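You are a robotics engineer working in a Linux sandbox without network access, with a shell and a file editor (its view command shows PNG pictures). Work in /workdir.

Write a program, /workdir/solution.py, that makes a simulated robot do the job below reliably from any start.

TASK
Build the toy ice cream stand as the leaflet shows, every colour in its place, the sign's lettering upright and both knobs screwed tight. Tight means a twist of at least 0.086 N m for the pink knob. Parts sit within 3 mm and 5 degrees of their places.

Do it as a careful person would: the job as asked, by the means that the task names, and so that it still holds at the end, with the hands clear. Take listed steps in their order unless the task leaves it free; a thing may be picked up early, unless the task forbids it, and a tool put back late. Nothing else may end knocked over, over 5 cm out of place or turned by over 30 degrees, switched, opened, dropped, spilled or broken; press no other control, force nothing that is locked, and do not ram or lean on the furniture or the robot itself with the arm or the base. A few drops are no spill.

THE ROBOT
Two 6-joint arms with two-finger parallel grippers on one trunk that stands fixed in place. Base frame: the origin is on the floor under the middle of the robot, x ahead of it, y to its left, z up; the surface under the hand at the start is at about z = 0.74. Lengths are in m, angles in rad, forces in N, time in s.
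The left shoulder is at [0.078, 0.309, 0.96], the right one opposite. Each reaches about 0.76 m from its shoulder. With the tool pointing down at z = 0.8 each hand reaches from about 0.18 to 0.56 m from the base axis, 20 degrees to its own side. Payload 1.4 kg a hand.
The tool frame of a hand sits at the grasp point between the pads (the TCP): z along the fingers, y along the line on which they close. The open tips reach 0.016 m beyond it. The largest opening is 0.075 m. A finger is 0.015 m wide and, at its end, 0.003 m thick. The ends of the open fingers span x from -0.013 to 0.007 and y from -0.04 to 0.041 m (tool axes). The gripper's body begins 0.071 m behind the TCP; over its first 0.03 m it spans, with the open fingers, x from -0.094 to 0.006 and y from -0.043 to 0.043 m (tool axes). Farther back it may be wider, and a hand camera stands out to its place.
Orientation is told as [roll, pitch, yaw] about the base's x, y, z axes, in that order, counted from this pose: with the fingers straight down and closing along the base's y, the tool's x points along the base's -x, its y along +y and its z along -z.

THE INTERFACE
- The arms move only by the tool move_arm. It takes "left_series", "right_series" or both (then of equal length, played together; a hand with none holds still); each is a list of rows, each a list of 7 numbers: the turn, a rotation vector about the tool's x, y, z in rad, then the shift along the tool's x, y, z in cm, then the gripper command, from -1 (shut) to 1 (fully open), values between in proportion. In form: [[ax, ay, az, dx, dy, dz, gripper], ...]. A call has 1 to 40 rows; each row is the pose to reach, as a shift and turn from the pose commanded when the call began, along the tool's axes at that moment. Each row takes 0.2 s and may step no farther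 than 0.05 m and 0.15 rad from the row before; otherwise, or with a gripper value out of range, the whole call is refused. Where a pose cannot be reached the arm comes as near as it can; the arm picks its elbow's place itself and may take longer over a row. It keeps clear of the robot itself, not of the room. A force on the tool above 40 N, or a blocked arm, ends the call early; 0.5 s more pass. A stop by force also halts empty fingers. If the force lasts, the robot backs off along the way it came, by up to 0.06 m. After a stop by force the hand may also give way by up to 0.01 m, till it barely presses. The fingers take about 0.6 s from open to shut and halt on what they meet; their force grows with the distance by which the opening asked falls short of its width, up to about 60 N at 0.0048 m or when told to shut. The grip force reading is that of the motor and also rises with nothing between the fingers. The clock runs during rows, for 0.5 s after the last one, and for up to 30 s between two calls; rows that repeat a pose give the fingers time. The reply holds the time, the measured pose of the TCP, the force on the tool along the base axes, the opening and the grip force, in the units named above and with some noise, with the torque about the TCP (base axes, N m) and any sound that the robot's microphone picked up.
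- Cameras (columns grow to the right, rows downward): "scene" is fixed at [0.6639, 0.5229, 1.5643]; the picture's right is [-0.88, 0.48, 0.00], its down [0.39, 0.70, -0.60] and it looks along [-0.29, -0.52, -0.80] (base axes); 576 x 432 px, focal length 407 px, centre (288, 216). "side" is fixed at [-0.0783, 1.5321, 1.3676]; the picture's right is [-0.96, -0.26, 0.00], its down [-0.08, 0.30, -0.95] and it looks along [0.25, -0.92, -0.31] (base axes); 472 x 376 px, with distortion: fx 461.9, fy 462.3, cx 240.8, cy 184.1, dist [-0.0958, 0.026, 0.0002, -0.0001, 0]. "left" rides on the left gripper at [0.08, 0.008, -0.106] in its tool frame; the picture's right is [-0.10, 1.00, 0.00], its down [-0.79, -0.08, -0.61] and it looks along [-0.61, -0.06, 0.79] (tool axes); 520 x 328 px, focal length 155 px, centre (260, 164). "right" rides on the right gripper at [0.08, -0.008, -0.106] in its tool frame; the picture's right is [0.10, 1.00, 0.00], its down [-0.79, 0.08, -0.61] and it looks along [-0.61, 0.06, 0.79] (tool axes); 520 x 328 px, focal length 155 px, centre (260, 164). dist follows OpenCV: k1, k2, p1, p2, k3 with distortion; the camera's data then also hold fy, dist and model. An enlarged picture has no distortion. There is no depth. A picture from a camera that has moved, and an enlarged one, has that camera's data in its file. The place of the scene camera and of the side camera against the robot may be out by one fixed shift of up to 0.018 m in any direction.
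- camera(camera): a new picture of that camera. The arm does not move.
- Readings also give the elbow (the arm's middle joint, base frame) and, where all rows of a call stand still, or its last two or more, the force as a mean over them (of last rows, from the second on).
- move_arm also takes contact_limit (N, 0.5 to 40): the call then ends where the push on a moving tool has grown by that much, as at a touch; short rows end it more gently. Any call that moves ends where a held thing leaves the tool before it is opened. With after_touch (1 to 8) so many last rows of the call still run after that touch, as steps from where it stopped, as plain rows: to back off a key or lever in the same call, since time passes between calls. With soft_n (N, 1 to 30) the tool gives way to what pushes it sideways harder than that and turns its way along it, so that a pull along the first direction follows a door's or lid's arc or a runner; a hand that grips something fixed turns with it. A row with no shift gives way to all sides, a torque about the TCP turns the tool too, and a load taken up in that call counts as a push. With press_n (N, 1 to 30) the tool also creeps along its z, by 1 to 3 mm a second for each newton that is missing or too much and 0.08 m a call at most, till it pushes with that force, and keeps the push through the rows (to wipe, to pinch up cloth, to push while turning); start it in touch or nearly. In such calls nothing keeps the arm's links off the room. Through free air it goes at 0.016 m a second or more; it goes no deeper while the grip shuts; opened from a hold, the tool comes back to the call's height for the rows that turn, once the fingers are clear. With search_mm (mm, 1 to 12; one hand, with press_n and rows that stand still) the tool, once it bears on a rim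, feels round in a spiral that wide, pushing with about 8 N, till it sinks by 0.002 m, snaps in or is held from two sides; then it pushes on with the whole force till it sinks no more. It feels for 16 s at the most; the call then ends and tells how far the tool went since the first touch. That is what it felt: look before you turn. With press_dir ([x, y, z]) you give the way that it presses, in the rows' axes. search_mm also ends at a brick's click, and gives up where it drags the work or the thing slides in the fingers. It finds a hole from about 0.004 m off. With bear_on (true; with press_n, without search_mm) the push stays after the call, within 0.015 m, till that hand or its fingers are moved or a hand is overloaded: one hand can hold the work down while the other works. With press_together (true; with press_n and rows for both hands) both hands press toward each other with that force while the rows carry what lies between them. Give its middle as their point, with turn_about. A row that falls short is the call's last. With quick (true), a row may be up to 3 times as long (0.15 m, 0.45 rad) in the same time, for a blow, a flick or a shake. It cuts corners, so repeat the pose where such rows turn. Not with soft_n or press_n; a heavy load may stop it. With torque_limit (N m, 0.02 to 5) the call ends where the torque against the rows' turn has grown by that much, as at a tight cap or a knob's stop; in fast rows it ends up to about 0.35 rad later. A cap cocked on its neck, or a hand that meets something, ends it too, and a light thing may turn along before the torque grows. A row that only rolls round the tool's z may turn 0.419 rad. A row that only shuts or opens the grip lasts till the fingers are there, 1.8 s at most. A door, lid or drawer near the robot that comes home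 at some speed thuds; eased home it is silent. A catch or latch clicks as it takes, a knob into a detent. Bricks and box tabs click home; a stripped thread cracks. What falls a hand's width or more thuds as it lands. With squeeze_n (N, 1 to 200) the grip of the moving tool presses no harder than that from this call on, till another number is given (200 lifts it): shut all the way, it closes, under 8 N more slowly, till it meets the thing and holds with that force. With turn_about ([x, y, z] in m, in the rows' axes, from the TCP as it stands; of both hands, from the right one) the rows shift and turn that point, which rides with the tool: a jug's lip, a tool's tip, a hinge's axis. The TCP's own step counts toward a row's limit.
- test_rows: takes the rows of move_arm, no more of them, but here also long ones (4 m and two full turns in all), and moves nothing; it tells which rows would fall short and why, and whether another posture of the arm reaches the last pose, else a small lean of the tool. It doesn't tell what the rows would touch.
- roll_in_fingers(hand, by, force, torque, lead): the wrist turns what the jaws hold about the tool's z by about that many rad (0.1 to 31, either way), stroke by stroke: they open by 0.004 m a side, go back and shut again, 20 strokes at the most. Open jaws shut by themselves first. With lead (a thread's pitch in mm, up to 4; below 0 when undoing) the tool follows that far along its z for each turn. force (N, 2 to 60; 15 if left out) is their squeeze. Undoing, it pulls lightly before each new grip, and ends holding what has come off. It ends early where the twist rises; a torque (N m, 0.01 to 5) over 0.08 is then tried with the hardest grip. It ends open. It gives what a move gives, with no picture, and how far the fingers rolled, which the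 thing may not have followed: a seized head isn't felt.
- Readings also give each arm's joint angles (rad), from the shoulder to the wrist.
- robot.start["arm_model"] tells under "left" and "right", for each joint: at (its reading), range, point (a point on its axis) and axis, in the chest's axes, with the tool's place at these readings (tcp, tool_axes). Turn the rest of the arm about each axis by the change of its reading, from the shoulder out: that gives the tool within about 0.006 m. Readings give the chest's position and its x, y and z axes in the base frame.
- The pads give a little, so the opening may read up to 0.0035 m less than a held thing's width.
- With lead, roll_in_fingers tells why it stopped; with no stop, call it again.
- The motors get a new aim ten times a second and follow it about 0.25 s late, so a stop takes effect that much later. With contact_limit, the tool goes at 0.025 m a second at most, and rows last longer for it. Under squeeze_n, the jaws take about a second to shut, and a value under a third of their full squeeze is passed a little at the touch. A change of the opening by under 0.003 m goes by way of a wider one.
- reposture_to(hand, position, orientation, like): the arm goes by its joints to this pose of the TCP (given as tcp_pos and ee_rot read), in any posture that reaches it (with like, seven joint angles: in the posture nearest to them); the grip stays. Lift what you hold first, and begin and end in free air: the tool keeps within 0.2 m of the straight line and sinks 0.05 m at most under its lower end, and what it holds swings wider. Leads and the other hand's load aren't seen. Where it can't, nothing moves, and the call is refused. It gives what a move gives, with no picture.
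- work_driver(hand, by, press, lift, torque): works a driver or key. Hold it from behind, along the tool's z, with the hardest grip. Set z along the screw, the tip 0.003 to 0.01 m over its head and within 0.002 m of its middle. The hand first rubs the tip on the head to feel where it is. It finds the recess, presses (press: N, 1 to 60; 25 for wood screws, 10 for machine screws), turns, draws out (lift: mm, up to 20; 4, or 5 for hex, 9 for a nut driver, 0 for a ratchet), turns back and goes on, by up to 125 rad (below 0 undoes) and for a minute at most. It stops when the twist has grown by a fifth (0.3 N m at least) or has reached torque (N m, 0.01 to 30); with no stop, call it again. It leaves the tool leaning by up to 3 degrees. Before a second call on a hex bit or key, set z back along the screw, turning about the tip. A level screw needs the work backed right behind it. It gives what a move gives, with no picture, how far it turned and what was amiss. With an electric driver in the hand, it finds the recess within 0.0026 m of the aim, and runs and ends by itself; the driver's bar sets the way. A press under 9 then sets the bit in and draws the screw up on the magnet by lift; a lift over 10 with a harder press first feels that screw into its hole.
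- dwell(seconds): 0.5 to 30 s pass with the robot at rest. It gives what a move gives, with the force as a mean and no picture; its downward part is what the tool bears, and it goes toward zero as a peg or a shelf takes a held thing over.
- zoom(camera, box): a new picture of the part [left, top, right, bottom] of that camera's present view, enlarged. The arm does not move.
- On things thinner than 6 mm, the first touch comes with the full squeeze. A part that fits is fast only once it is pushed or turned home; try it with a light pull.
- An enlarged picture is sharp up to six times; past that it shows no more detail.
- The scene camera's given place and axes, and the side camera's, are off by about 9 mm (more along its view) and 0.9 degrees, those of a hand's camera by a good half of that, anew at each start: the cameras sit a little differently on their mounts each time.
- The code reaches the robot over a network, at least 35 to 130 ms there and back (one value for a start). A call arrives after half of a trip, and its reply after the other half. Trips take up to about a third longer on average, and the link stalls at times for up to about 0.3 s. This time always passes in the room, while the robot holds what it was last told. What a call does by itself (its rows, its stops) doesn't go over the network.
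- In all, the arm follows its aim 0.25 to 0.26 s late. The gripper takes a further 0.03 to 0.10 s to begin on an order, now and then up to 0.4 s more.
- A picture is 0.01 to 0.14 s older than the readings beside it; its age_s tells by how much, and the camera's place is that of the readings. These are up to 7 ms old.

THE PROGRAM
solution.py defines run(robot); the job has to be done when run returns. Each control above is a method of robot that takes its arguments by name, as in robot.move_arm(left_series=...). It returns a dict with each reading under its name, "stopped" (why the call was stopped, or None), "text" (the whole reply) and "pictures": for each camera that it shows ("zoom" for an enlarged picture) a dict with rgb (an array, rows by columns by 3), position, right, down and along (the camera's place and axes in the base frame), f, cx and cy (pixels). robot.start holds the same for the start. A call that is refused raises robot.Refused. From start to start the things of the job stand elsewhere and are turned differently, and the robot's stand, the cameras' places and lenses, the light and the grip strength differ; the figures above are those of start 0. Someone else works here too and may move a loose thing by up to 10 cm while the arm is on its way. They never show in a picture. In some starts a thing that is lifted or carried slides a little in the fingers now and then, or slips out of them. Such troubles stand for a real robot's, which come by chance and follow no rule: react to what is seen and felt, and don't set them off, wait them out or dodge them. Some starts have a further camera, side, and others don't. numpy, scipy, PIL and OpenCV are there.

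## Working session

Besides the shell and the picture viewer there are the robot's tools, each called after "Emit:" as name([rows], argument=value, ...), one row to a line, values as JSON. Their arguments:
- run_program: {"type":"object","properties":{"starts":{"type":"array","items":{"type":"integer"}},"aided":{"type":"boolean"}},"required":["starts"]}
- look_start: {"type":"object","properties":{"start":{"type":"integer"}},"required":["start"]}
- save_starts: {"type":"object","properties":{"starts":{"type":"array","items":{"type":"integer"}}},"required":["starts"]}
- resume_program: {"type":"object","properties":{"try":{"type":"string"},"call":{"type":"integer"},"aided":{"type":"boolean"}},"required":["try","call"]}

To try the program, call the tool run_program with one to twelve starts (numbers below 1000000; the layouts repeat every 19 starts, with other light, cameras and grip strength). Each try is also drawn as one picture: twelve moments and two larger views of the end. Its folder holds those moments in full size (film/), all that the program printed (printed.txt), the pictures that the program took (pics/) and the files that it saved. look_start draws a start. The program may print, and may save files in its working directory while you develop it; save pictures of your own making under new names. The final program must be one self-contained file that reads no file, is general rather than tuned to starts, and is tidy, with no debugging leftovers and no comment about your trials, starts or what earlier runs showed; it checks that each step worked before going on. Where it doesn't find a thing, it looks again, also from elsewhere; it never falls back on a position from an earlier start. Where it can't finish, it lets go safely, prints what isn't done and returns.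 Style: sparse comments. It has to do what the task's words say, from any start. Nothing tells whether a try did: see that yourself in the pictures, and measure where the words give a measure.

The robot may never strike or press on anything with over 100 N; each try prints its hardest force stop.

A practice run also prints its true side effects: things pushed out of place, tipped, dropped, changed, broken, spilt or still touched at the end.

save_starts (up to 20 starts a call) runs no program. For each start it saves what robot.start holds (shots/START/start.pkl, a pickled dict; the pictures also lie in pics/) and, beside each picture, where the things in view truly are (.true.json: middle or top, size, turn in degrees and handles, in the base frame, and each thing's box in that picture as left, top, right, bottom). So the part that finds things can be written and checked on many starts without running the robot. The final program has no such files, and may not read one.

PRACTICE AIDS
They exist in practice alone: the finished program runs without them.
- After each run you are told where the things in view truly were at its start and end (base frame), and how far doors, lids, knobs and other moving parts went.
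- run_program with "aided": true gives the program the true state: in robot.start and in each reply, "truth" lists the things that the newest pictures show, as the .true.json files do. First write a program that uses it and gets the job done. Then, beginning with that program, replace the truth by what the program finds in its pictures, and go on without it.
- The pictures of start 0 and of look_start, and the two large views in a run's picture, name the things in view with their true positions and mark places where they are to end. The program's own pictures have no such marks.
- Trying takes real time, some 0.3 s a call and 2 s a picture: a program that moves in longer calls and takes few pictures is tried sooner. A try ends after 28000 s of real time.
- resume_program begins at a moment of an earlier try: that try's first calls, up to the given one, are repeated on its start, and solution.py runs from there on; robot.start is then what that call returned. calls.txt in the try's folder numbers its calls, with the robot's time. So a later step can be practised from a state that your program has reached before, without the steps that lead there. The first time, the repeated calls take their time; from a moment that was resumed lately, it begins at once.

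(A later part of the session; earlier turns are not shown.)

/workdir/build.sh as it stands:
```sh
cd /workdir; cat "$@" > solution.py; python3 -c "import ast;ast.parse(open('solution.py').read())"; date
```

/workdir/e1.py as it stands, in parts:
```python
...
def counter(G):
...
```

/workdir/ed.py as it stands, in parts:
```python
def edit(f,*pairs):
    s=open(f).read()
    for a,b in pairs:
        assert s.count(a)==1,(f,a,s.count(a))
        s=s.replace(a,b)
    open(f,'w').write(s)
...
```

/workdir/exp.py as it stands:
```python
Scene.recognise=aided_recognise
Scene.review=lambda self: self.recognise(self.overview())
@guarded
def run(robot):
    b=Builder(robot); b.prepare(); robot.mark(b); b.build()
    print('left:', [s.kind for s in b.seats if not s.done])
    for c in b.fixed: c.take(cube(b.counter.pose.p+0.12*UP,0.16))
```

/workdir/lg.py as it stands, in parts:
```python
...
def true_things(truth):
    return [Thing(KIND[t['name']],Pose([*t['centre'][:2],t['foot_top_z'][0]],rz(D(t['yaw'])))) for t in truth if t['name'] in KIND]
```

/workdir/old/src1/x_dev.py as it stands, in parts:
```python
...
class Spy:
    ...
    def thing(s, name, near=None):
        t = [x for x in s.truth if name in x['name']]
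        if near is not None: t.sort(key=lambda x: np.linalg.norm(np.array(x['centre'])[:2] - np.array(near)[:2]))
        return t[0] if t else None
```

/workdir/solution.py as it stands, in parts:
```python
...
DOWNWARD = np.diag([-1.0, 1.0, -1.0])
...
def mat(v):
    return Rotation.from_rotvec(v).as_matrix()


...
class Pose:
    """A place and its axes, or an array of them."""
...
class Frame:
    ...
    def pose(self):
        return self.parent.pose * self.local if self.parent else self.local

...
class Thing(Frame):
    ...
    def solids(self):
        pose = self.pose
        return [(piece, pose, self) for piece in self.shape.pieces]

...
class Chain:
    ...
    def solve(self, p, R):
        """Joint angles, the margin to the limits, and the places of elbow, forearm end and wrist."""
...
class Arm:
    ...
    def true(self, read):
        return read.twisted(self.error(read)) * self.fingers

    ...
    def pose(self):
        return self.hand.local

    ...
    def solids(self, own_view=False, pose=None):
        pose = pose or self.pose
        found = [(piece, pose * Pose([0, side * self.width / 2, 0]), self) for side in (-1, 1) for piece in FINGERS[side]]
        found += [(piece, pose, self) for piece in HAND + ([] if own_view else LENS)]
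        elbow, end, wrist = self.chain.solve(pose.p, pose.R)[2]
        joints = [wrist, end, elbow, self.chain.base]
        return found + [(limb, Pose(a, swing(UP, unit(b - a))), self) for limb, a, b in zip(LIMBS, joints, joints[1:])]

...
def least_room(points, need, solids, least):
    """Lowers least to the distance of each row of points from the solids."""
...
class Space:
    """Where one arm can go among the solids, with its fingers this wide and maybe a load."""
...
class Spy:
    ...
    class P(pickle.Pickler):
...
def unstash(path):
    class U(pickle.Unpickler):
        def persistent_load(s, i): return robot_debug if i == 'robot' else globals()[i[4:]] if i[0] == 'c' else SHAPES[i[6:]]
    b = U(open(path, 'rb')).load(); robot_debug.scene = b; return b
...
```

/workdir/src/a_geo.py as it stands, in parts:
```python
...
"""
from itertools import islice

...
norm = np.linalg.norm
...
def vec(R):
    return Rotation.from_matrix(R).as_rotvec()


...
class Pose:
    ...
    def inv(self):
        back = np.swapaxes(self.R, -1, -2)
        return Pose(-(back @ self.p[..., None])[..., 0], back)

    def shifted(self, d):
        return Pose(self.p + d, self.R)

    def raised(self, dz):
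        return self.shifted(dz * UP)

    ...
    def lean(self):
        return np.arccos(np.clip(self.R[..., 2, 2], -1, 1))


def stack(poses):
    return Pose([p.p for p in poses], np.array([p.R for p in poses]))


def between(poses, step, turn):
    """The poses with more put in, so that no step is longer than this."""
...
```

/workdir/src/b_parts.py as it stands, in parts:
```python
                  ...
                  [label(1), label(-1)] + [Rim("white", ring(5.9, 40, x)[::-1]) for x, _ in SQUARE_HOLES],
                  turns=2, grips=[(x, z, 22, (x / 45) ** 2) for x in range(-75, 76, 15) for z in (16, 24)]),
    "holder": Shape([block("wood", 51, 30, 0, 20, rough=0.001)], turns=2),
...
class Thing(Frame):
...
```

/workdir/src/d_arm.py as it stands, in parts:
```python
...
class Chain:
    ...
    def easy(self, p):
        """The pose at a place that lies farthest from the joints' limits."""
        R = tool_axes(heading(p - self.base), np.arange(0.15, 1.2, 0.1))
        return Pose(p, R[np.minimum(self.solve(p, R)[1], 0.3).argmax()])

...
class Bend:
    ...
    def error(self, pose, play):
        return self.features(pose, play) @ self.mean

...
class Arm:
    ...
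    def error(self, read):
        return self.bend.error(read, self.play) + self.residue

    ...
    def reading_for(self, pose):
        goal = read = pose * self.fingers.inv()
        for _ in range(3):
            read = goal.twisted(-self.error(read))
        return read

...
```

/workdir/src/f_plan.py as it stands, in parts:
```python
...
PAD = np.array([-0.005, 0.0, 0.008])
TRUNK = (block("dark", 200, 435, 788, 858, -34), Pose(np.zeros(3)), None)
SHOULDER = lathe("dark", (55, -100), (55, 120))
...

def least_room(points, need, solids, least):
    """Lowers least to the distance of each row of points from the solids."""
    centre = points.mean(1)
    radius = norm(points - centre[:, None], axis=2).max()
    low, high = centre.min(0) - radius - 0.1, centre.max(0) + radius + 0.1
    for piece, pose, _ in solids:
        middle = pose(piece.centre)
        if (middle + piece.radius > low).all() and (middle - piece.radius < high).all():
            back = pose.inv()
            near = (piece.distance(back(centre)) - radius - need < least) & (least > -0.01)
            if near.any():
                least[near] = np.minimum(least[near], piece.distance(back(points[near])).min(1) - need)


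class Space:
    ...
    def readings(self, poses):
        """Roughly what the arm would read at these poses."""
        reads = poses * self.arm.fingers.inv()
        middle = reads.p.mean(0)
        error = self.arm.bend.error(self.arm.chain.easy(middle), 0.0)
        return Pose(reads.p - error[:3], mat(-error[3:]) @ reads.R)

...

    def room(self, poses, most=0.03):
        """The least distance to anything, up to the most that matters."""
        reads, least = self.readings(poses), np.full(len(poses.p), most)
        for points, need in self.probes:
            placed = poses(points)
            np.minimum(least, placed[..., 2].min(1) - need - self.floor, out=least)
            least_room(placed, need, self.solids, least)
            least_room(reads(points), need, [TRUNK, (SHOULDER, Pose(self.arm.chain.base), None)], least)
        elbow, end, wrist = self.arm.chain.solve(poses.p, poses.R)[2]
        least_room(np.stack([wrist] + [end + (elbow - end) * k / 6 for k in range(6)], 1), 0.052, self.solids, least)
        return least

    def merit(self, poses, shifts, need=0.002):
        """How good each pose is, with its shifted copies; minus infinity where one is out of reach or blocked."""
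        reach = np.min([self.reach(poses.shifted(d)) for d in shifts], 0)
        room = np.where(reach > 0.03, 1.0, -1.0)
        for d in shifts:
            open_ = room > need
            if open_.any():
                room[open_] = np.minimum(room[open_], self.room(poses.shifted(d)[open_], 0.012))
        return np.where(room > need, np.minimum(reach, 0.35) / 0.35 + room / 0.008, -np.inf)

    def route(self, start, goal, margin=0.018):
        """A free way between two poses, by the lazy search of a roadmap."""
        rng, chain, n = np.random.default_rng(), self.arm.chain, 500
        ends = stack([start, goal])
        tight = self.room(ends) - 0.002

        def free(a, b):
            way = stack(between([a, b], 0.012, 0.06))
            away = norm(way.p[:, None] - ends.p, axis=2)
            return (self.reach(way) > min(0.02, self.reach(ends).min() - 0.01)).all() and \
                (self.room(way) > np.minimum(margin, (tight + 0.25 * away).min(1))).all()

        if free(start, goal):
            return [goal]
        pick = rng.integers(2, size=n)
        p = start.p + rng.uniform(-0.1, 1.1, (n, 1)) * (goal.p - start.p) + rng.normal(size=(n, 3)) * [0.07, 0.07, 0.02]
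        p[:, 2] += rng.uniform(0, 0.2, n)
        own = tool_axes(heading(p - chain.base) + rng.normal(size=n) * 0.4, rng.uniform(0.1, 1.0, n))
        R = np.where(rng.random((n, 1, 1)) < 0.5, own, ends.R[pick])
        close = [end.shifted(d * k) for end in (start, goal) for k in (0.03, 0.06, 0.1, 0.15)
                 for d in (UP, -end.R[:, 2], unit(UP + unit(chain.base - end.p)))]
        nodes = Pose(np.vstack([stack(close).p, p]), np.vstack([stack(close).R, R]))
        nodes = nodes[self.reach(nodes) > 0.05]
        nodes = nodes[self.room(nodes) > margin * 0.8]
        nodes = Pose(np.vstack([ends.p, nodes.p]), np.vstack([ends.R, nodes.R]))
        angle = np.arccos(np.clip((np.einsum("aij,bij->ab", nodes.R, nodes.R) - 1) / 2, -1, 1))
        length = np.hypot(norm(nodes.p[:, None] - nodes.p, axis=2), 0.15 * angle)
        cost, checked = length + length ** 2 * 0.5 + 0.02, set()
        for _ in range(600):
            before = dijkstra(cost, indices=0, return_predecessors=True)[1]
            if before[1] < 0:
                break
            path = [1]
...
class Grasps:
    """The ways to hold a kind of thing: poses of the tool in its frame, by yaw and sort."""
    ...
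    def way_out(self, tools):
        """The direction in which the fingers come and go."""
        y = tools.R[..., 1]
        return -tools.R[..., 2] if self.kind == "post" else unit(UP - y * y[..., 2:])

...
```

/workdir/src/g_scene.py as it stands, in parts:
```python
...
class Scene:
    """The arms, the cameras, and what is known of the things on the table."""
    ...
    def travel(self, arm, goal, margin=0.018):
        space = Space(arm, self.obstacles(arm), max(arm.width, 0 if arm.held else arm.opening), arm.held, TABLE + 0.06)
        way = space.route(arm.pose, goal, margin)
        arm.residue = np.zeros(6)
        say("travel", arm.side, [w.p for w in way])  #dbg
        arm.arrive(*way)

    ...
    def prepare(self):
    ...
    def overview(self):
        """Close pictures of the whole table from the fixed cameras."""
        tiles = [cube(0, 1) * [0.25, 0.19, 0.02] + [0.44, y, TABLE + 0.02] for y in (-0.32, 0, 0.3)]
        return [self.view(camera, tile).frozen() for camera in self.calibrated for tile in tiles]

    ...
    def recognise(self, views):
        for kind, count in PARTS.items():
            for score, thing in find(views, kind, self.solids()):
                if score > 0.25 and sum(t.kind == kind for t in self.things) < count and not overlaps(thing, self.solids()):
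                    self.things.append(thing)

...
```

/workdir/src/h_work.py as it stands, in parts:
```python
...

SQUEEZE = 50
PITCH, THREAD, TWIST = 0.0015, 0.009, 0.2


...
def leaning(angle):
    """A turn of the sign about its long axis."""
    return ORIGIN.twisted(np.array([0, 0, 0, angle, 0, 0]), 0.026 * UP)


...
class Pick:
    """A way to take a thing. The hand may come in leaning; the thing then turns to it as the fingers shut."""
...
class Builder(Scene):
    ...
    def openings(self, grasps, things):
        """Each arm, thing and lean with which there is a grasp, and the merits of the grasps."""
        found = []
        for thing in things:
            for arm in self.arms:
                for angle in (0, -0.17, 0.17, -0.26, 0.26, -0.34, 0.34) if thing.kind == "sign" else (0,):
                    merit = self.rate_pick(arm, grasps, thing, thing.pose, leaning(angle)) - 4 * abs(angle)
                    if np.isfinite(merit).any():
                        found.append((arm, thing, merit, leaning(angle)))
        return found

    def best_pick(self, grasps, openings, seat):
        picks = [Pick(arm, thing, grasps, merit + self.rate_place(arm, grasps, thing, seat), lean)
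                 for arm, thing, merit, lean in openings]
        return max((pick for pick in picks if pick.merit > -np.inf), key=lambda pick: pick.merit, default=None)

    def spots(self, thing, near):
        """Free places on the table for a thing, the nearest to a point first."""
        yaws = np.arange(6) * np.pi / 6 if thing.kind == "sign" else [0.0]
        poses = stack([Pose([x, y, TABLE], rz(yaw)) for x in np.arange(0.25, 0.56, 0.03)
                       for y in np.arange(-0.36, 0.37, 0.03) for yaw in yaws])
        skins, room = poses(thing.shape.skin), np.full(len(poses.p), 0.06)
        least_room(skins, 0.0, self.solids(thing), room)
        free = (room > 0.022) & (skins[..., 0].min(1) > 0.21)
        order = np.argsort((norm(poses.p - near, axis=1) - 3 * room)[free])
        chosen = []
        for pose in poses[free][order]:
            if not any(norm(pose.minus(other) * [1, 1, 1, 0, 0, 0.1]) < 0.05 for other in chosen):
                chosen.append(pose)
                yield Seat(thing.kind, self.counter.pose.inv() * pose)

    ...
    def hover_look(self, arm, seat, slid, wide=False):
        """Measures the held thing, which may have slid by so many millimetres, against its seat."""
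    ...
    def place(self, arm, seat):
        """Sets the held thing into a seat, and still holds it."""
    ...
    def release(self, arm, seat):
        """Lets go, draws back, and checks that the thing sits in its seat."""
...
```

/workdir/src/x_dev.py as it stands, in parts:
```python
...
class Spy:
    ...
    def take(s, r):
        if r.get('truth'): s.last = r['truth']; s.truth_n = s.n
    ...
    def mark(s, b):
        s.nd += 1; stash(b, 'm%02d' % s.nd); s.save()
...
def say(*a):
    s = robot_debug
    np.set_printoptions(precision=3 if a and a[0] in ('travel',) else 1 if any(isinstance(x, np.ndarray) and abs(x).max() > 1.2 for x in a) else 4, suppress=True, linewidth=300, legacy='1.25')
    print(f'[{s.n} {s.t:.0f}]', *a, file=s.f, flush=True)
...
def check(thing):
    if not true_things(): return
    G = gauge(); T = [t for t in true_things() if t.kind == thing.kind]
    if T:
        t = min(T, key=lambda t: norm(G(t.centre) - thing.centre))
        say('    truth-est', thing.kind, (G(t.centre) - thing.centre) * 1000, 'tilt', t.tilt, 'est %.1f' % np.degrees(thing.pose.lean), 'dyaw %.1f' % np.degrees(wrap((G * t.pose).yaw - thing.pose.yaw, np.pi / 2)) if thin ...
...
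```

View /workdir/runs/021_start12/film.png

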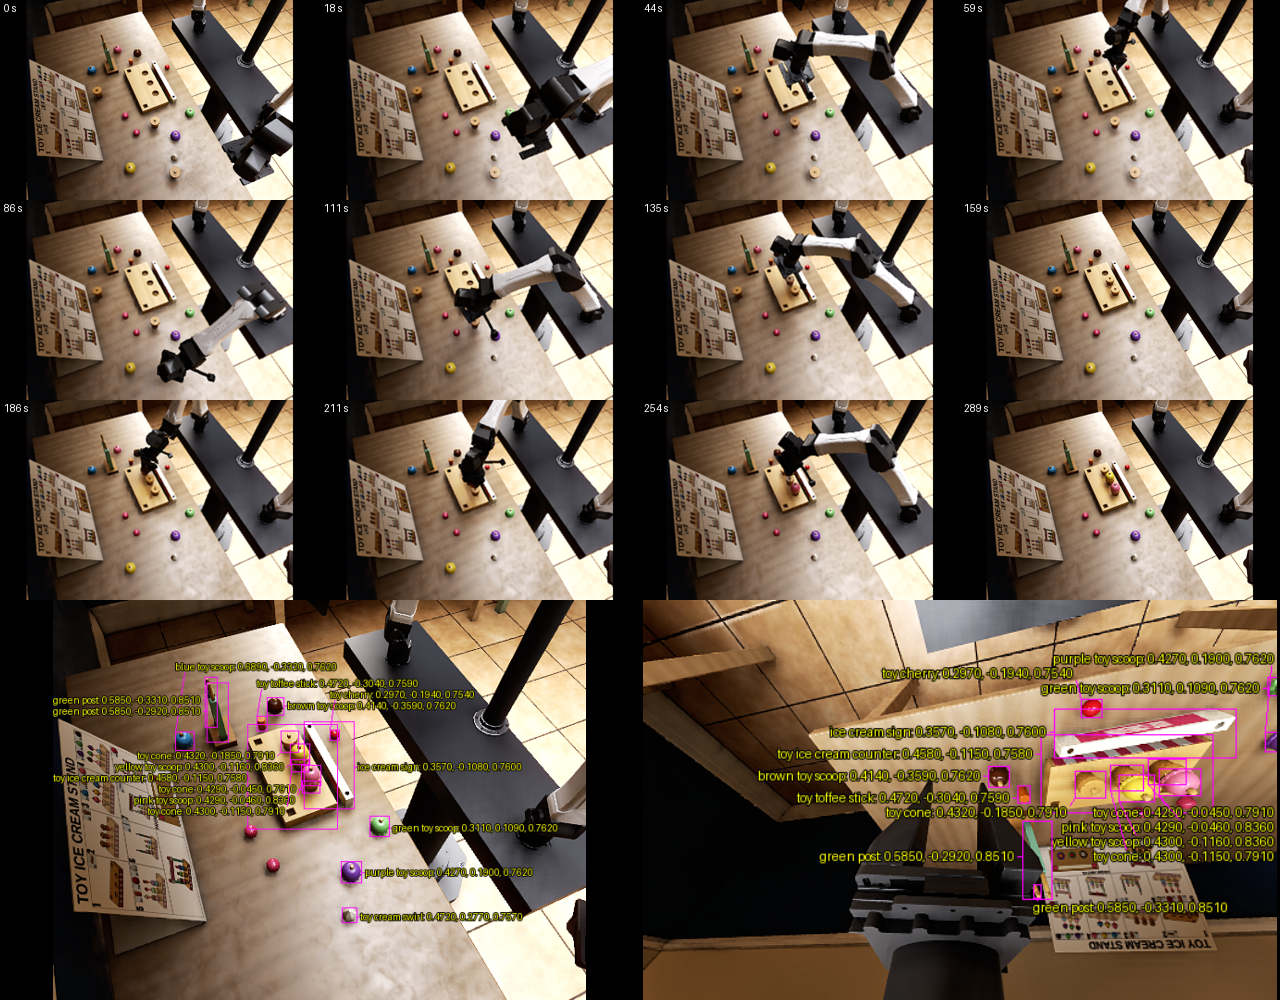

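```bash
cd /workdir && cat lg.py | head -50; cat e15.py; cat > rp.py <<'E'
"""offline helpers: load a stash"""
import pickle, sys, numpy as np, types
import solution as S
from solution import *
class Fake:
    n=0;t=0;f=sys.stdout
    def keep(*a): pass
S.robot_debug=Fake()
np.set_printoptions(precision=4,suppress=True,linewidth=200)
def load(path): return S.unstash(path)
def reading(r,side): return Pose(r[side+'_tcp_pos'],Rotation.from_euler('xyz',r[side+'_ee_rot']).as_matrix()@DOWNWARD)
E
cat > t2.py <<'E'
from rp import *
b=load('runs/021_start12/m04.pkl'); log,views=pickle.load(open('runs/021_start12/log.pkl','rb'))
arm=b.arms[1]
r0=reading(log[154][2],'right'); rows=np.array(log[155][1]['right_series'])
posts=[t for t in b.things if t.kind=='post']
for t in posts: print(t.pose.p)
arm.width=0.0436
for row in rows:
    rd=r0*Pose(row[3:6]/100,mat(row[:3])); P=arm.true(rd)
    sp=Space(arm,[s for t in posts for s in t.solids()],0.0436,None,0.7)
    out=[]
    for pts,need in sp.probes:
        l=np.array([0.1]); least_room(P(pts)[None],0,sp.solids,l); out.append(l[0]*1000)
    print(P.p, np.round(out), arm.chain.solve(rd.p,rd.R)[0].round(2))
print(log[154][2]['right_joint angles'],log[155][2]['right_joint angles'], log[155][2]['time_s']-log[154][2]['time_s'], len(rows))
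E
python3 t2.py
```

```text
import glob,pickle,sys,time,json
for f in sorted(glob.glob('/workdir/src/[a-w]_*.py')): exec(compile(open(f).read(),f,'exec'))
np.set_printoptions(precision=4,suppress=True,linewidth=200)
D=np.radians
def getlog(r):
    log,vs=pickle.load(open(glob.glob(f'runs/{r}*/log.pkl')[0],'rb'))
    for d in vs:
        d['v']=View(dict(rgb=cv2.imdecode(d['rgb'],1),f=d['f'],cx=d['c'][0]+.5,cy=d['c'][1]+.5),Frame(Pose(d['p'],d['R'])))
    return log,vs
def u8(i): return np.uint8(np.clip(i,0,255))
def sheet(ims,out='v/a.png',cols=4,sc=1,names=None):
    ims=[cv2.resize(u8(i),None,fx=sc,fy=sc,interpolation=cv2.INTER_AREA) for i in ims]
    h=max(i.shape[0] for i in ims);w=max(i.shape[1] for i in ims);cols=min(cols,len(ims))
    M=np.zeros((-(-len(ims)//cols)*h,cols*w,3),np.uint8)
    for k,i in enumerate(ims):
        i=i.copy()
        if names: cv2.putText(i,str(names[k]),(3,14),0,0.5,(255,255,0),1)
        M[k//cols*h:k//cols*h+i.shape[0],k%cols*w:k%cols*w+i.shape[1]]=i
    cv2.imwrite(out,M[:,:,::-1])
def dots(im,u,c=(0,255,0),r=.8):
    for p in u: cv2.circle(im,tuple(np.int32(np.clip(p,-3000,3000)*16)),int(r*16),c,-1,16,4)
    return im
def overlay(v,things,solids=(),k=1,crop=None,r=.8):
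    im=u8(cv2.resize(v.rgb,None,fx=k,fy=k,interpolation=cv2.INTER_CUBIC)); us=[]
    for t in things:
        o=Outline(v,t,solids); dots(im,(o.pixels+.5)*k-.5,r=r); us.append(o.pixels)
    if crop:
        u=np.vstack(us)
        if len(u):
            c=((u.min(0)+u.max(0))/2*k).astype(int); x,y=np.clip(c-crop//2,0,np.maximum(np.array(im.shape[1::-1])-crop,0)); im=im[y:y+crop,x:x+crop]
    return im
KIND={'toy ice cream counter':'counter','toy cone':'cone','toy cream swirl':'swirl','toy cherry':'cherry','toy toffee stick':'toffee','green post':'post','ice cream sign':'sign',**{c+' toy scoop':c for c in 'pink yellow blue brown green purple'.split()}}
def true_things(truth):
    return [Thing(KIND[t['name']],Pose([*t['centre'][:2],t['foot_top_z'][0]],rz(D(t['yaw'])))) for t in truth if t['name'] in KIND]
from lg import *
def say(*a): print('   ',*a)
for n in map(int,sys.argv[1:]):
    st=pickle.load(open(f'shots/{n}/start.pkl','rb')); seen={}
    for cam in('scene','side','left','right'):
        try:
            for t in json.load(open(f'shots/{n}/pics/000_{cam}.true.json'))['things']: seen[(t['name'],*t['centre'])]=t
        except FileNotFoundError: pass
    T=true_things(list(seen.values()))
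    class R: start=st
    b=Builder(R); b.things=T; b.counter=[t for t in T if t.kind=='counter'][0]; t0=time.time()
    p,q=[t for t in T if t.kind=='post']; T.append(Thing('holder', Pose([*(p.pose.p + q.pose.p)[:2] / 2, TABLE], rz(heading(p.pose.p - q.pose.p)))))
    out=f'{n}: '
    for seat in b.seats:
        if seat.kind=='knob':
            seat.thing=Thing('knob',seat.pose(b.counter)); T.append(seat.thing); o=[]
            import lg; lg.say=lambda *a:o.append(a); b.choose_stroke(seat); out+=' knob:%s%s/%s'%(o[0][1][0],o[0][2][5:],o[0][4][5:]); continue
        while not seat.thing:
            try: pick,target=b.choose(seat)
            except Trouble: out+=f' {seat.kind[:3]}:NONE'; seat.thing=[t for t in b.loose() if t.kind==seat.kind][0]; seat.thing.local=seat.pose(b.counter); break
            out+=' %s:%s%d%s%s(%.1f)'%(pick.thing.kind[:3],pick.arm.side[0],round(np.degrees(np.pi-pick.grasp.lean)),'L%.2f'%pick.lean.lean if pick.lean.lean>.01 else '','' if target is seat else '>RELAY%s'%target.pose(b.counter).p[:2].round(2),pick.merit)
            pick.thing.local=target.pose(b.counter); target.thing=pick.thing
    print(out,'%.0fs'%(time.time()-t0),flush=True)
[ 0.5891 -0.2955  0.745 ]
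[ 0.5888 -0.3515  0.745 ]
[ 0.5059 -0.4097  0.8033] [ 55.  32.  21.  70.  52.  45.  22.  55.  32. 100. 100.] [-0.27  0.76  1.47  0.71  1.27 -1.06]
[ 0.5031 -0.3858  0.8119] [ 43.  21.  12.  67.  50.  43.  15.  44.  27. 100. 100.] [-0.22  0.7   1.54  0.65  1.3  -0.89]
[ 0.5004 -0.3618  0.8204] [ 38.  13.   8.  67.  47.  39.  12.  36.  32. 100. 100.] [-0.16  0.65  1.6   0.6   1.33 -0.71]
[ 0.4978 -0.3379  0.829 ] [ 40.  13.   4.  64.  43.  37.   8.  35.  43. 100. 100.] [-0.1   0.6   1.65  0.56  1.38 -0.54]
[ 0.4954 -0.3139  0.8377] [ 46.  18.  13.  63.  43.  41.  19.  43.  54. 100. 100.] [-0.04  0.56  1.67  0.54  1.43 -0.37]
[ 0.4931 -0.2899  0.8463] [ 50.  29.  21.  66.  51.  50.  23.  50.  60. 100. 100.] [ 0.02  0.53  1.69  0.54  1.49 -0.19]
[ 0.4909 -0.2657  0.855 ] [ 54.  35.  24.  76.  65.  63.  25.  55.  69. 100. 100.] [ 0.09  0.51  1.69  0.55  1.55 -0.02]
[ 0.4888 -0.2415  0.8638] [ 62.  42.  30.  90.  82.  78.  33.  67.  82. 100. 100.] [0.15 0.5  1.67 0.58 1.62 0.15]
[ 0.4868 -0.2171  0.8726] [ 75.  55.  45. 100.  99.  94.  50.  84.  97. 100. 100.] [0.21 0.49 1.63 0.63 1.68 0.32]
[ 0.4762 -0.189   0.8729] [100.  80.  69. 100. 100. 100.  74. 100. 100. 100. 100.] [0.29 0.48 1.65 0.63 1.7  0.39]
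[ 0.4657 -0.1608  0.8733] [100. 100.  96. 100. 100. 100. 100. 100. 100. 100. 100.] [0.36 0.48 1.65 0.65 1.72 0.46]
[ 0.4552 -0.1325  0.8736] [100. 100. 100. 100. 100. 100. 100. 100. 100. 100. 100.] [0.44 0.48 1.64 0.66 1.74 0.54]
[ 0.4448 -0.1041  0.8739] [100. 100. 100. 100. 100. 100. 100. 100. 100. 100. 100.] [0.51 0.5  1.61 0.68 1.77 0.61]
[ 0.4345 -0.0756  0.8742] [100. 100. 100. 100. 100. 100. 100. 100. 100. 100. 100.] [0.58 0.52 1.58 0.71 1.79 0.68]
[ 0.4242 -0.047   0.8744] [100. 100. 100. 100. 100. 100. 100. 100. 100. 100. 100.] [0.66 0.55 1.52 0.75 1.8  0.75]
[ 0.4242 -0.047   0.8744] [100. 100. 100. 100. 100. 100. 100. 100. 100. 100. 100.] [0.66 0.55 1.52 0.75 1.8  0.75]
[-0.321, 0.833, 0.0, 1.375, 0.785, 1.246, -1.239] [0.656, 0.553, 0.0, 1.517, 0.747, 1.815, 0.745] 5.299999999999983 16
```

```bash
cd /workdir && cat ed.py && python3 - <<'E'
from ed import *
edit('src/f_plan.py','''def least_room(points, need, solids, least):
    """Lowers least to the distance of each row of points from the solids."""''','''def least_room(points, need, solids, rooms):
    """Lowers each solid's room to its distance from each row of points."""''')
edit('src/f_plan.py','''    for piece, pose, _ in solids:
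        middle = pose(piece.centre)''','''    for (piece, pose, _), least in zip(solids, rooms):
        middle = pose(piece.centre)''')
edit('src/f_plan.py','''    def room(self, poses, most=0.03):
        """The least distance to anything, up to the most that matters."""
        reads, least = self.readings(poses), np.full(len(poses.p), most)
        for points, need in self.probes:
            placed = poses(points)
            np.minimum(least, placed[..., 2].min(1) - need - self.floor, out=least)
            least_room(placed, need, self.solids, least)
            least_room(reads(points), need, [TRUNK, (SHOULDER, Pose(self.arm.chain.base), None)], least)
        elbow, end, wrist = self.arm.chain.solve(poses.p, poses.R)[2]
        least_room(np.stack([wrist] + [end + (elbow - end) * k / 6 for k in range(6)], 1), 0.052, self.solids, least)
        return least
''','''    def room(self, poses, most=0.03, each=False):
        """The least distance to anything, or to each thing, up to the most that matters."""
        reads, least, count = self.readings(poses), np.full(len(poses.p), most), len(self.solids) + 3
        rooms = np.tile(least, (count, 1)) if each else [least] * count
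        for points, need in self.probes:
            placed = poses(points)
            np.minimum(rooms[0], placed[..., 2].min(1) - need - self.floor, out=rooms[0])
            least_room(reads(points), need, [TRUNK, (SHOULDER, Pose(self.arm.chain.base), None)], rooms[1:3])
            least_room(placed, need, self.solids, rooms[3:])
        elbow, end, wrist = self.arm.chain.solve(poses.p, poses.R)[2]
        least_room(np.stack([wrist] + [end + (elbow - end) * k / 6 for k in range(6)], 1), 0.052, self.solids, rooms[3:])
        return rooms if each else least
''')
edit('src/f_plan.py','''        tight = self.room(ends) - 0.002

        def free(a, b):
            way = stack(between([a, b], 0.012, 0.06))
            away = norm(way.p[:, None] - ends.p, axis=2)
            return (self.reach(way) > min(0.02, self.reach(ends).min() - 0.01)).all() and \\
                (self.room(way) > np.minimum(margin, (tight + 0.25 * away).min(1))).all()
''','''        tight, least_reach = self.room(ends, each=True)[:, None] - 0.002, min(0.02, self.reach(ends).min() - 0.01)

        def clear(poses):
            """What is close to one of the ends may stay so near that end."""
            away = norm(poses.p[:, None] - ends.p, axis=2)
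            return (self.room(poses, each=True) > np.minimum(margin, (tight + 0.25 * away).min(2))).all(0)

        def free(a, b):
            way = stack(between([a, b], 0.012, 0.06))
            return (self.reach(way) > least_reach).all() and clear(way).all()
''')
edit('src/f_plan.py','''        nodes = nodes[self.reach(nodes) > 0.05]
        nodes = nodes[self.room(nodes) > margin * 0.8]
''','''        nodes = nodes[self.reach(nodes) > least_reach + 0.01]
        nodes = nodes[clear(nodes)]
''')
edit('src/h_work.py','least_room(skins, 0.0, self.solids(thing), room)','least_room(skins, 0.0, self.solids(thing), repeat(room))')
edit('src/a_geo.py','from itertools import islice','from itertools import islice, repeat')
E
bash build.sh src/[a-w]_*.py src/x_dev.py exp.py
cat > t2.py <<'E'
from rp import *
b=load('runs/021_start0/m15.pkl')
sign=[t for t in b.things if t.kind=='sign'][0]; print(sign.pose.p,sign.pose.yaw,b.counter.pose.p)
G=Grasps('sign')
for arm in b.arms:
  print(arm.side, arm.error(arm.chain.easy(np.array([0.2,0,0.78])))*1000, arm.fingers.p)
  for ang in (0,-0.17,0.17,-0.26,0.26,-0.34,0.34,-0.45,0.45):
    tools=sign.pose*leaning(ang)*G.poses; ev=np.full(tools.p.shape[:2],True); T=tools[ev]
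    sp=Space(arm,b.solids(),0.036); out=G.way_out(T)
    reach=np.min([sp.reach(T.shifted(d*out)) for d in (0,0.025,0.05)],0); ok=reach>0.03
    if not ok.any(): print(ang,'no reach',reach.max()); continue
    R=np.min([sp.room(T.shifted(d*out)[ok],each=True) for d in (0,0.025,0.05)],0)
    own=np.array([s[2] is sign for s in sp.solids]); 
    k=R.min(0).argmax(); g=G.poses[ev][ok][k]
    print(ang,ok.sum(),'floor/trunk/shoulder',R[:3,k]*1000,'own',R[3:][own][:,k].min()*1000,'other',R[3:][~own][:,k].min()*1000,'reach %.2f'%reach[ok][k],g(PAD)*1000,'tilt %.0f'%np.degrees(np.pi-g.lean))
E
python3 t2.py
```

```text
def edit(f,*pairs):
    s=open(f).read()
    for a,b in pairs:
        assert s.count(a)==1,(f,a,s.count(a))
        s=s.replace(a,b)
    open(f,'w').write(s)
def swap(f,a,b,new):
    s=open(f).read(); i=s.index(a); j=s.index(b,i+1) if b else len(s); open(f,'w').write(s[:i]+new+s[j:])
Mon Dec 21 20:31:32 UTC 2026
[0.1975 0.03   0.74  ] -1.6699043671618896 [0.3535 0.0248 0.74  ]
left [11.1506 38.4138 -3.5443 75.6647 33.6916 -9.9883] [-0.0013 -0.0018 -0.0006]Traceback (most recent call last):
  File "<stdin>", line 2, in <module>
  File "/workdir/ed.py", line 3, in edit
    for a,b in pairs:
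        ^^^
ValueError: too many values to unpack (expected 2)
Traceback (most recent call last):
  File "/workdir/t2.py", line 12, in <module>
    R=np.min([sp.room(T.shifted(d*out)[ok],each=True) for d in (0,0.025,0.05)],0)
              ~~~~~~~^^^^^^^^^^^^^^^^^^^^^^^^^^^^^^^^
TypeError: Space.room() got an unexpected keyword argument 'each'
```

```bash
cd /workdir && cat > ed.py <<'E'
def edit(f,*pairs):
    s=open(f).read()
    if isinstance(pairs[0],str): pairs=list(zip(pairs[::2],pairs[1::2]))
    for a,b in pairs:
        assert s.count(a)==1,(f,a,s.count(a))
        s=s.replace(a,b)
    open(f,'w').write(s)
def swap(f,a,b,new):
    s=open(f).read(); i=s.index(a); j=s.index(b,i+1) if b else len(s); open(f,'w').write(s[:i]+new+s[j:])
E
python3 - <<'E'
from ed import *
edit('src/f_plan.py','''def least_room(points, need, solids, least):
    """Lowers least to the distance of each row of points from the solids."""''','''def least_room(points, need, solids, rooms):
    """Lowers each solid's room to its distance from each row of points."""''')
edit('src/f_plan.py','''    for piece, pose, _ in solids:
        middle = pose(piece.centre)''','''    for (piece, pose, _), least in zip(solids, rooms):
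        middle = pose(piece.centre)''')
swap('src/f_plan.py','    def room(self, poses, most=0.03):','    def merit(','''    def room(self, poses, most=0.03, each=False):
        """The least distance to anything, or to each thing, up to the most that matters."""
        reads, least, count = self.readings(poses), np.full(len(poses.p), most), len(self.solids) + 3
        rooms = np.tile(least, (count, 1)) if each else [least] * count
        for points, need in self.probes:
            placed = poses(points)
            np.minimum(rooms[0], placed[..., 2].min(1) - need - self.floor, out=rooms[0])
            least_room(reads(points), need, [TRUNK, (SHOULDER, Pose(self.arm.chain.base), None)], rooms[1:3])
            least_room(placed, need, self.solids, rooms[3:])
        elbow, end, wrist = self.arm.chain.solve(poses.p, poses.R)[2]
        least_room(np.stack([wrist] + [end + (elbow - end) * k / 6 for k in range(6)], 1), 0.052, self.solids, rooms[3:])
        return rooms if each else least

''')
swap('src/f_plan.py','        tight = self.room(ends) - 0.002','        if free(start, goal):','''        tight, least_reach = self.room(ends, each=True)[:, None] - 0.002, min(0.02, self.reach(ends).min() - 0.01)

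        def clear(poses):
            """What is close to one of the ends may stay so near that end."""
            away = norm(poses.p[:, None] - ends.p, axis=2)
            return (self.room(poses, each=True) > np.minimum(margin, (tight + 0.25 * away).min(2))).all(0)

        def free(a, b):
            way = stack(between([a, b], 0.012, 0.06))
            return (self.reach(way) > least_reach).all() and clear(way).all()

''')
edit('src/f_plan.py','''        nodes = nodes[self.reach(nodes) > 0.05]
        nodes = nodes[self.room(nodes) > margin * 0.8]
''','''        nodes = nodes[self.reach(nodes) > least_reach + 0.01]
        nodes = nodes[clear(nodes)]
''')
edit('src/h_work.py','least_room(skins, 0.0, self.solids(thing), room)','least_room(skins, 0.0, self.solids(thing), repeat(room))')
edit('src/a_geo.py','from itertools import islice','from itertools import islice, repeat')
E
bash build.sh src/[a-w]_*.py src/x_dev.py exp.py; python3 t2.py
```

```text
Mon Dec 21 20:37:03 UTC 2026
[0.1975 0.03   0.74  ] -1.6699043671618896 [0.3535 0.0248 0.74  ]
left [11.1506 38.4138 -3.5443 75.6647 33.6916 -9.9883] [-0.0013 -0.0018 -0.0006]
0 357 floor/trunk/shoulder [ 11.9792 -11.9082  30.    ] own -11.135939224636811 other 30.0 reach 0.59 [75.  0. 24.] tilt 45
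-0.17 374 floor/trunk/shoulder [ 9.437  -7.3653 30.    ] own 3.0974261239823786 other 22.970780050710967 reach 0.39 [-75.   0.  24.] tilt 35
0.17 331 floor/trunk/shoulder [  9.136  -16.1718  30.    ] own 1.4796632039619289 other 30.0 reach 0.26 [ 0.  0. 24.] tilt 45
-0.26 375 floor/trunk/shoulder [ 9.2002 -0.6314 30.    ] own 3.1569043773123466 other 10.882942381363982 reach 0.65 [-75.   0.  24.] tilt 20
0.26 317 floor/trunk/shoulder [  3.2405 -19.0426  30.    ] own 1.5714987596048662 other 30.0 reach 0.70 [-15.   0.  16.] tilt 15
-0.34 371 floor/trunk/shoulder [ 8.6306  0.1679 30.    ] own 1.9488041382886394 other 2.110104657876595 reach 0.76 [-30.   0.  24.] tilt 15
0.34 306 floor/trunk/shoulder [  9.8507 -22.9054  30.    ] own 1.18702995616697 other 30.0 reach 0.79 [-60.   0.  24.] tilt 15
-0.45 366 floor/trunk/shoulder [ 7.3141  0.6997 30.    ] own -0.03623504714410711 other -0.6209009900619462 reach 0.67 [45.  0. 24.] tilt 15
0.45 290 floor/trunk/shoulder [  8.4794 -24.8813  30.    ] own 0.526651773811792 other 30.0 reach 0.69 [-75.   0.  24.] tilt 15
right [  8.0029  15.6721  -4.8076 -34.885    7.8012 -40.9035] [ 0.0101  0.0015 -0.0077]
0 363 floor/trunk/shoulder [  7.2373 -10.5289  30.    ] own 4.999999999999961 other 29.10192811330662 reach 0.11 [-75.   0.  16.] tilt 15
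-0.17 369 floor/trunk/shoulder [12.5341 -6.7285 30.    ] own 3.1900908539417157 other 22.530346740911533 reach 0.15 [-75.   0.  24.] tilt 10
0.17 346 floor/trunk/shoulder [-12.8429 -15.1055  30.    ] own 2.7977754436554543 other 30.0 reach 0.04 [30.  0. 24.] tilt 60
-0.26 373 floor/trunk/shoulder [11.1549  0.0531 30.    ] own 2.967373624663249 other 11.51120918492046 reach 0.07 [-75.   0.  24.] tilt 10
0.26 341 floor/trunk/shoulder [ -0.8096 -17.7911  30.    ] own 0.9852652812208651 other 30.0 reach 0.22 [ 0.  0. 24.] tilt 55
-0.34 372 floor/trunk/shoulder [10.5697  5.929  30.    ] own 2.634713058102072 other 0.41961604758213467 reach 0.33 [-75.   0.  24.] tilt 0
0.34 334 floor/trunk/shoulder [ 10.2697 -19.1945  30.    ] own 2.528603949797769 other 30.0 reach 0.70 [-15.   0.  24.] tilt 5
-0.45 369 floor/trunk/shoulder [ 6.4162 -3.1469 30.    ] own -0.47000383262359513 other 1.1212079428409631 reach 0.58 [60.  0. 24.] tilt 25
0.45 326 floor/trunk/shoulder [  8.4872 -22.4236  30.    ] own 0.5304462048958785 other 30.0 reach 0.75 [-30.   0.  24.] tilt 5
```

```bash
cd /workdir && cat > t3.py <<'E'
from lg import *
for n in range(19):
    seen={}
    for cam in('scene','side','left','right'):
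        try:
            for t in json.load(open(f'shots/{n}/pics/000_{cam}.true.json'))['things']: seen[(t['name'],*t['centre'])]=t
        except FileNotFoundError: pass
    T=true_things(list(seen.values())); C=[t for t in T if t.kind=='counter'][0]; s=[t for t in T if t.kind=='sign']
    st=pickle.load(open(f'shots/{n}/start.pkl','rb'))
    if s: s=s[0]; L=C.pose.inv()*s.pose
    print(n,len(T),'counter',C.pose.p[:2],round(np.degrees(C.pose.yaw)),'sign',s and (s.pose.p[:2],round(np.degrees(s.pose.yaw)),L.p[:2]), list(st['pictures']), 'minx %.3f'%min(t.pose.p[0] for t in T if t.kind!='sign'))
E
python3 t3.py
```

```text
0 16 counter [0.353 0.009] -86 sign (array([0.197, 0.015]), -96, array([-0.0169, -0.1552])) ['scene', 'right', 'left', 'side'] minx 0.222
1 16 counter [ 0.449 -0.05 ] -91 sign (array([ 0.3  , -0.077]), -85, array([ 0.0296, -0.1485])) ['scene', 'right', 'left', 'side'] minx 0.282
2 16 counter [ 0.403 -0.058] -87 sign (array([ 0.251, -0.107]), -97, array([ 0.041 , -0.1544])) ['scene', 'right', 'left', 'side'] minx 0.265
3 16 counter [ 0.412 -0.059] -86 sign (array([ 0.274, -0.077]), -90, array([ 0.0083, -0.1389])) ['scene', 'right', 'left', 'side'] minx 0.222
4 16 counter [0.476 0.015] -6 sign (array([ 0.288, -0.097]), -90, array([-0.1753, -0.131 ])) ['scene', 'right', 'left', 'side'] minx 0.249
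5 16 counter [ 0.47 -0.08] -90 sign (array([ 0.348, -0.064]), -88, array([-0.016, -0.122])) ['scene', 'right', 'left', 'side'] minx 0.326
6 16 counter [ 0.389 -0.009] 91 sign (array([ 0.285, -0.03 ]), -90, array([-0.0192,  0.1044])) ['scene', 'right', 'left', 'side'] minx 0.236
7 16 counter [ 0.411 -0.085] -95 sign (array([ 0.255, -0.101]), -92, array([ 0.0295, -0.154 ])) ['scene', 'right', 'left', 'side'] minx 0.256
8 16 counter [ 0.439 -0.044] -88 sign (array([ 0.327, -0.033]), -90, array([-0.0149, -0.1115])) ['scene', 'right', 'left', 'side'] minx 0.237
9 16 counter [ 0.417 -0.047] -87 sign (array([ 0.285, -0.03 ]), -90, array([-0.0239, -0.1309])) ['scene', 'right', 'left', 'side'] minx 0.242
10 16 counter [0.469 0.055] 6 sign (array([0.25 , 0.054]), -90, array([-0.2179,  0.0219])) ['scene', 'right', 'left', 'side'] minx 0.263
11 16 counter [ 0.489 -0.017] 56 sign (array([ 0.254, -0.1  ]), -100, array([-0.2002,  0.1484])) ['scene', 'right', 'left', 'side'] minx 0.247
12 16 counter [ 0.458 -0.115] -89 sign (array([ 0.357, -0.108]), -89, array([-0.0088, -0.1009])) ['scene', 'right', 'left', 'side'] minx 0.297
13 16 counter [0.444 0.004] 10 sign (array([0.198, 0.052]), -93, array([-0.2339,  0.09  ])) ['scene', 'right', 'left', 'side'] minx 0.231
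14 16 counter [ 0.466 -0.033] -104 sign (array([ 0.335, -0.03 ]), -90, array([ 0.0288, -0.1278])) ['scene', 'right', 'left', 'side'] minx 0.286
15 16 counter [ 0.405 -0.105] -98 sign (array([ 0.256, -0.092]), -90, array([ 0.0079, -0.1494])) ['scene', 'right', 'left', 'side'] minx 0.290
16 16 counter [0.458 0.01 ] -90 sign (array([0.347, 0.014]), -96, array([-0.004, -0.111])) ['scene', 'right', 'left', 'side'] minx 0.309
17 16 counter [ 0.365 -0.097] -99 sign (array([ 0.194, -0.093]), -92, array([ 0.0228, -0.1695])) ['scene', 'right', 'left', 'side'] minx 0.212
18 16 counter [ 0.349 -0.108] -88 sign (array([ 0.221, -0.072]), -85, array([-0.0404, -0.1267])) ['scene', 'right', 'left', 'side'] minx 0.211
```

```bash
cd /workdir && python3 - <<'E'
from ed import *
edit('src/b_parts.py','grips=[(x, z, 22, (x / 45) ** 2) for x in range(-75, 76, 15) for z in (16, 24)]','grips=[(x, z, 22, (x / 45) ** 2 + (z > 24)) for x in range(-100, 101, 20) for z in (18, 24, 30)]')
edit('src/h_work.py','''for angle in (0, -0.17, 0.17, -0.26, 0.26, -0.34, 0.34) if thing.kind == "sign" else (0,):''','''for angle in LEANS if thing.kind == "sign" else (0,):''','SQUEEZE = 50\n','SQUEEZE = 50\nLEANS = [0] + [side * angle for angle in (0.12, 0.2, 0.26, 0.3, 0.34, 0.4) for side in (-1, 1)]\n')
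E
cat > exp.py <<'E'
Scene.recognise=aided_recognise
Scene.review=lambda self: self.recognise(self.overview())
@guarded
def run(robot):
    b=Builder(robot); b.prepare(); robot.mark(b)
    sign=[t for t in b.things if t.kind=='sign'][0]; G=Grasps('sign'); real=list(b.things)
    ghosts=[Thing(s.kind,b.counter.pose*s.local) for s in b.seats[:14]]
    b.things=[b.counter,sign]+ghosts; t0=time.time(); ops=b.openings(G,[sign]); say('openings',[(a.side,round(l.lean,2),round(m.max(),1),np.isfinite(m).sum()) for a,t,m,l in ops],time.time()-t0)
    b.things=real+ghosts; ops=b.openings(G,[sign]); b.things=real
    if not ops: say('none with loose'); ops=b.openings(G,[sign])
    for spot in islice(b.spots(sign,sign.pose.p+[0.05,0,0]),60):
        pick=b.best_pick(G,ops,spot)
        if pick: break
    else:
        say('no spot'); pick=max((Pick(a,t,G,m-G.cost,l) for a,t,m,l in ops),key=lambda p:p.merit); spot=None
    arm=pick.arm
    say('pick',arm.side,pick.merit,pick.grasp(PAD)*1000,'tilt %.0f'%np.degrees(np.pi-pick.grasp.lean),pick.lean.lean)
    for P in (pick.tool, sign.pose*pick.grasp):
        reads=[arm.reading_for(P.shifted([0.03-0.002*k,0,0])) for k in range(30)]
        steps=[arm.command.inv()*r for r in reads]
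        robot.test_rows(**{arm.side+'_series':[[*map(float,vec(s.R)),*map(float,100*s.p),0.0] for s in steps]})
        say('trunk room',Space(arm,[],0.036).room(stack([arm.true(r) for r in reads]),each=True)[1]*1000)
    b.take(pick); check(sign); say('force',arm.force)
    robot.zoom(camera='scene',box=[0,0,576,432])
    if spot is None:
        b.travel(arm,arm.pose.raised(0.08)); b.hover_look(arm,b.sign_seat,3); return
    b.place(arm,spot); b.release(arm,spot); robot.mark(b)
    for x in (0.06,0.1):
        ops=[(a,t,np.where(abs(abs(G.poses(PAD)[...,0])-x)<0.005,m,-np.inf),l) for a,t,m,l in b.openings(G,[sign]) if l.lean<0.01]
        pick=b.best_pick(G,ops,spot)
        if not pick: say('no pick',x); continue
        say('pick',pick.arm.side,pick.merit,pick.grasp(PAD)*1000,'tilt %.0f'%np.degrees(np.pi-pick.grasp.lean))
        b.take(pick); check(sign); b.place(pick.arm,spot); b.release(pick.arm,spot)
E
bash build.sh src/[a-w]_*.py src/x_dev.py exp.py
(for i in $(seq 1 20); do sleep 20; top -b -n1 | head -12 | tail -6; done > top.txt 2>&1 &) 
```

```text
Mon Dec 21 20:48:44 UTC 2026
```

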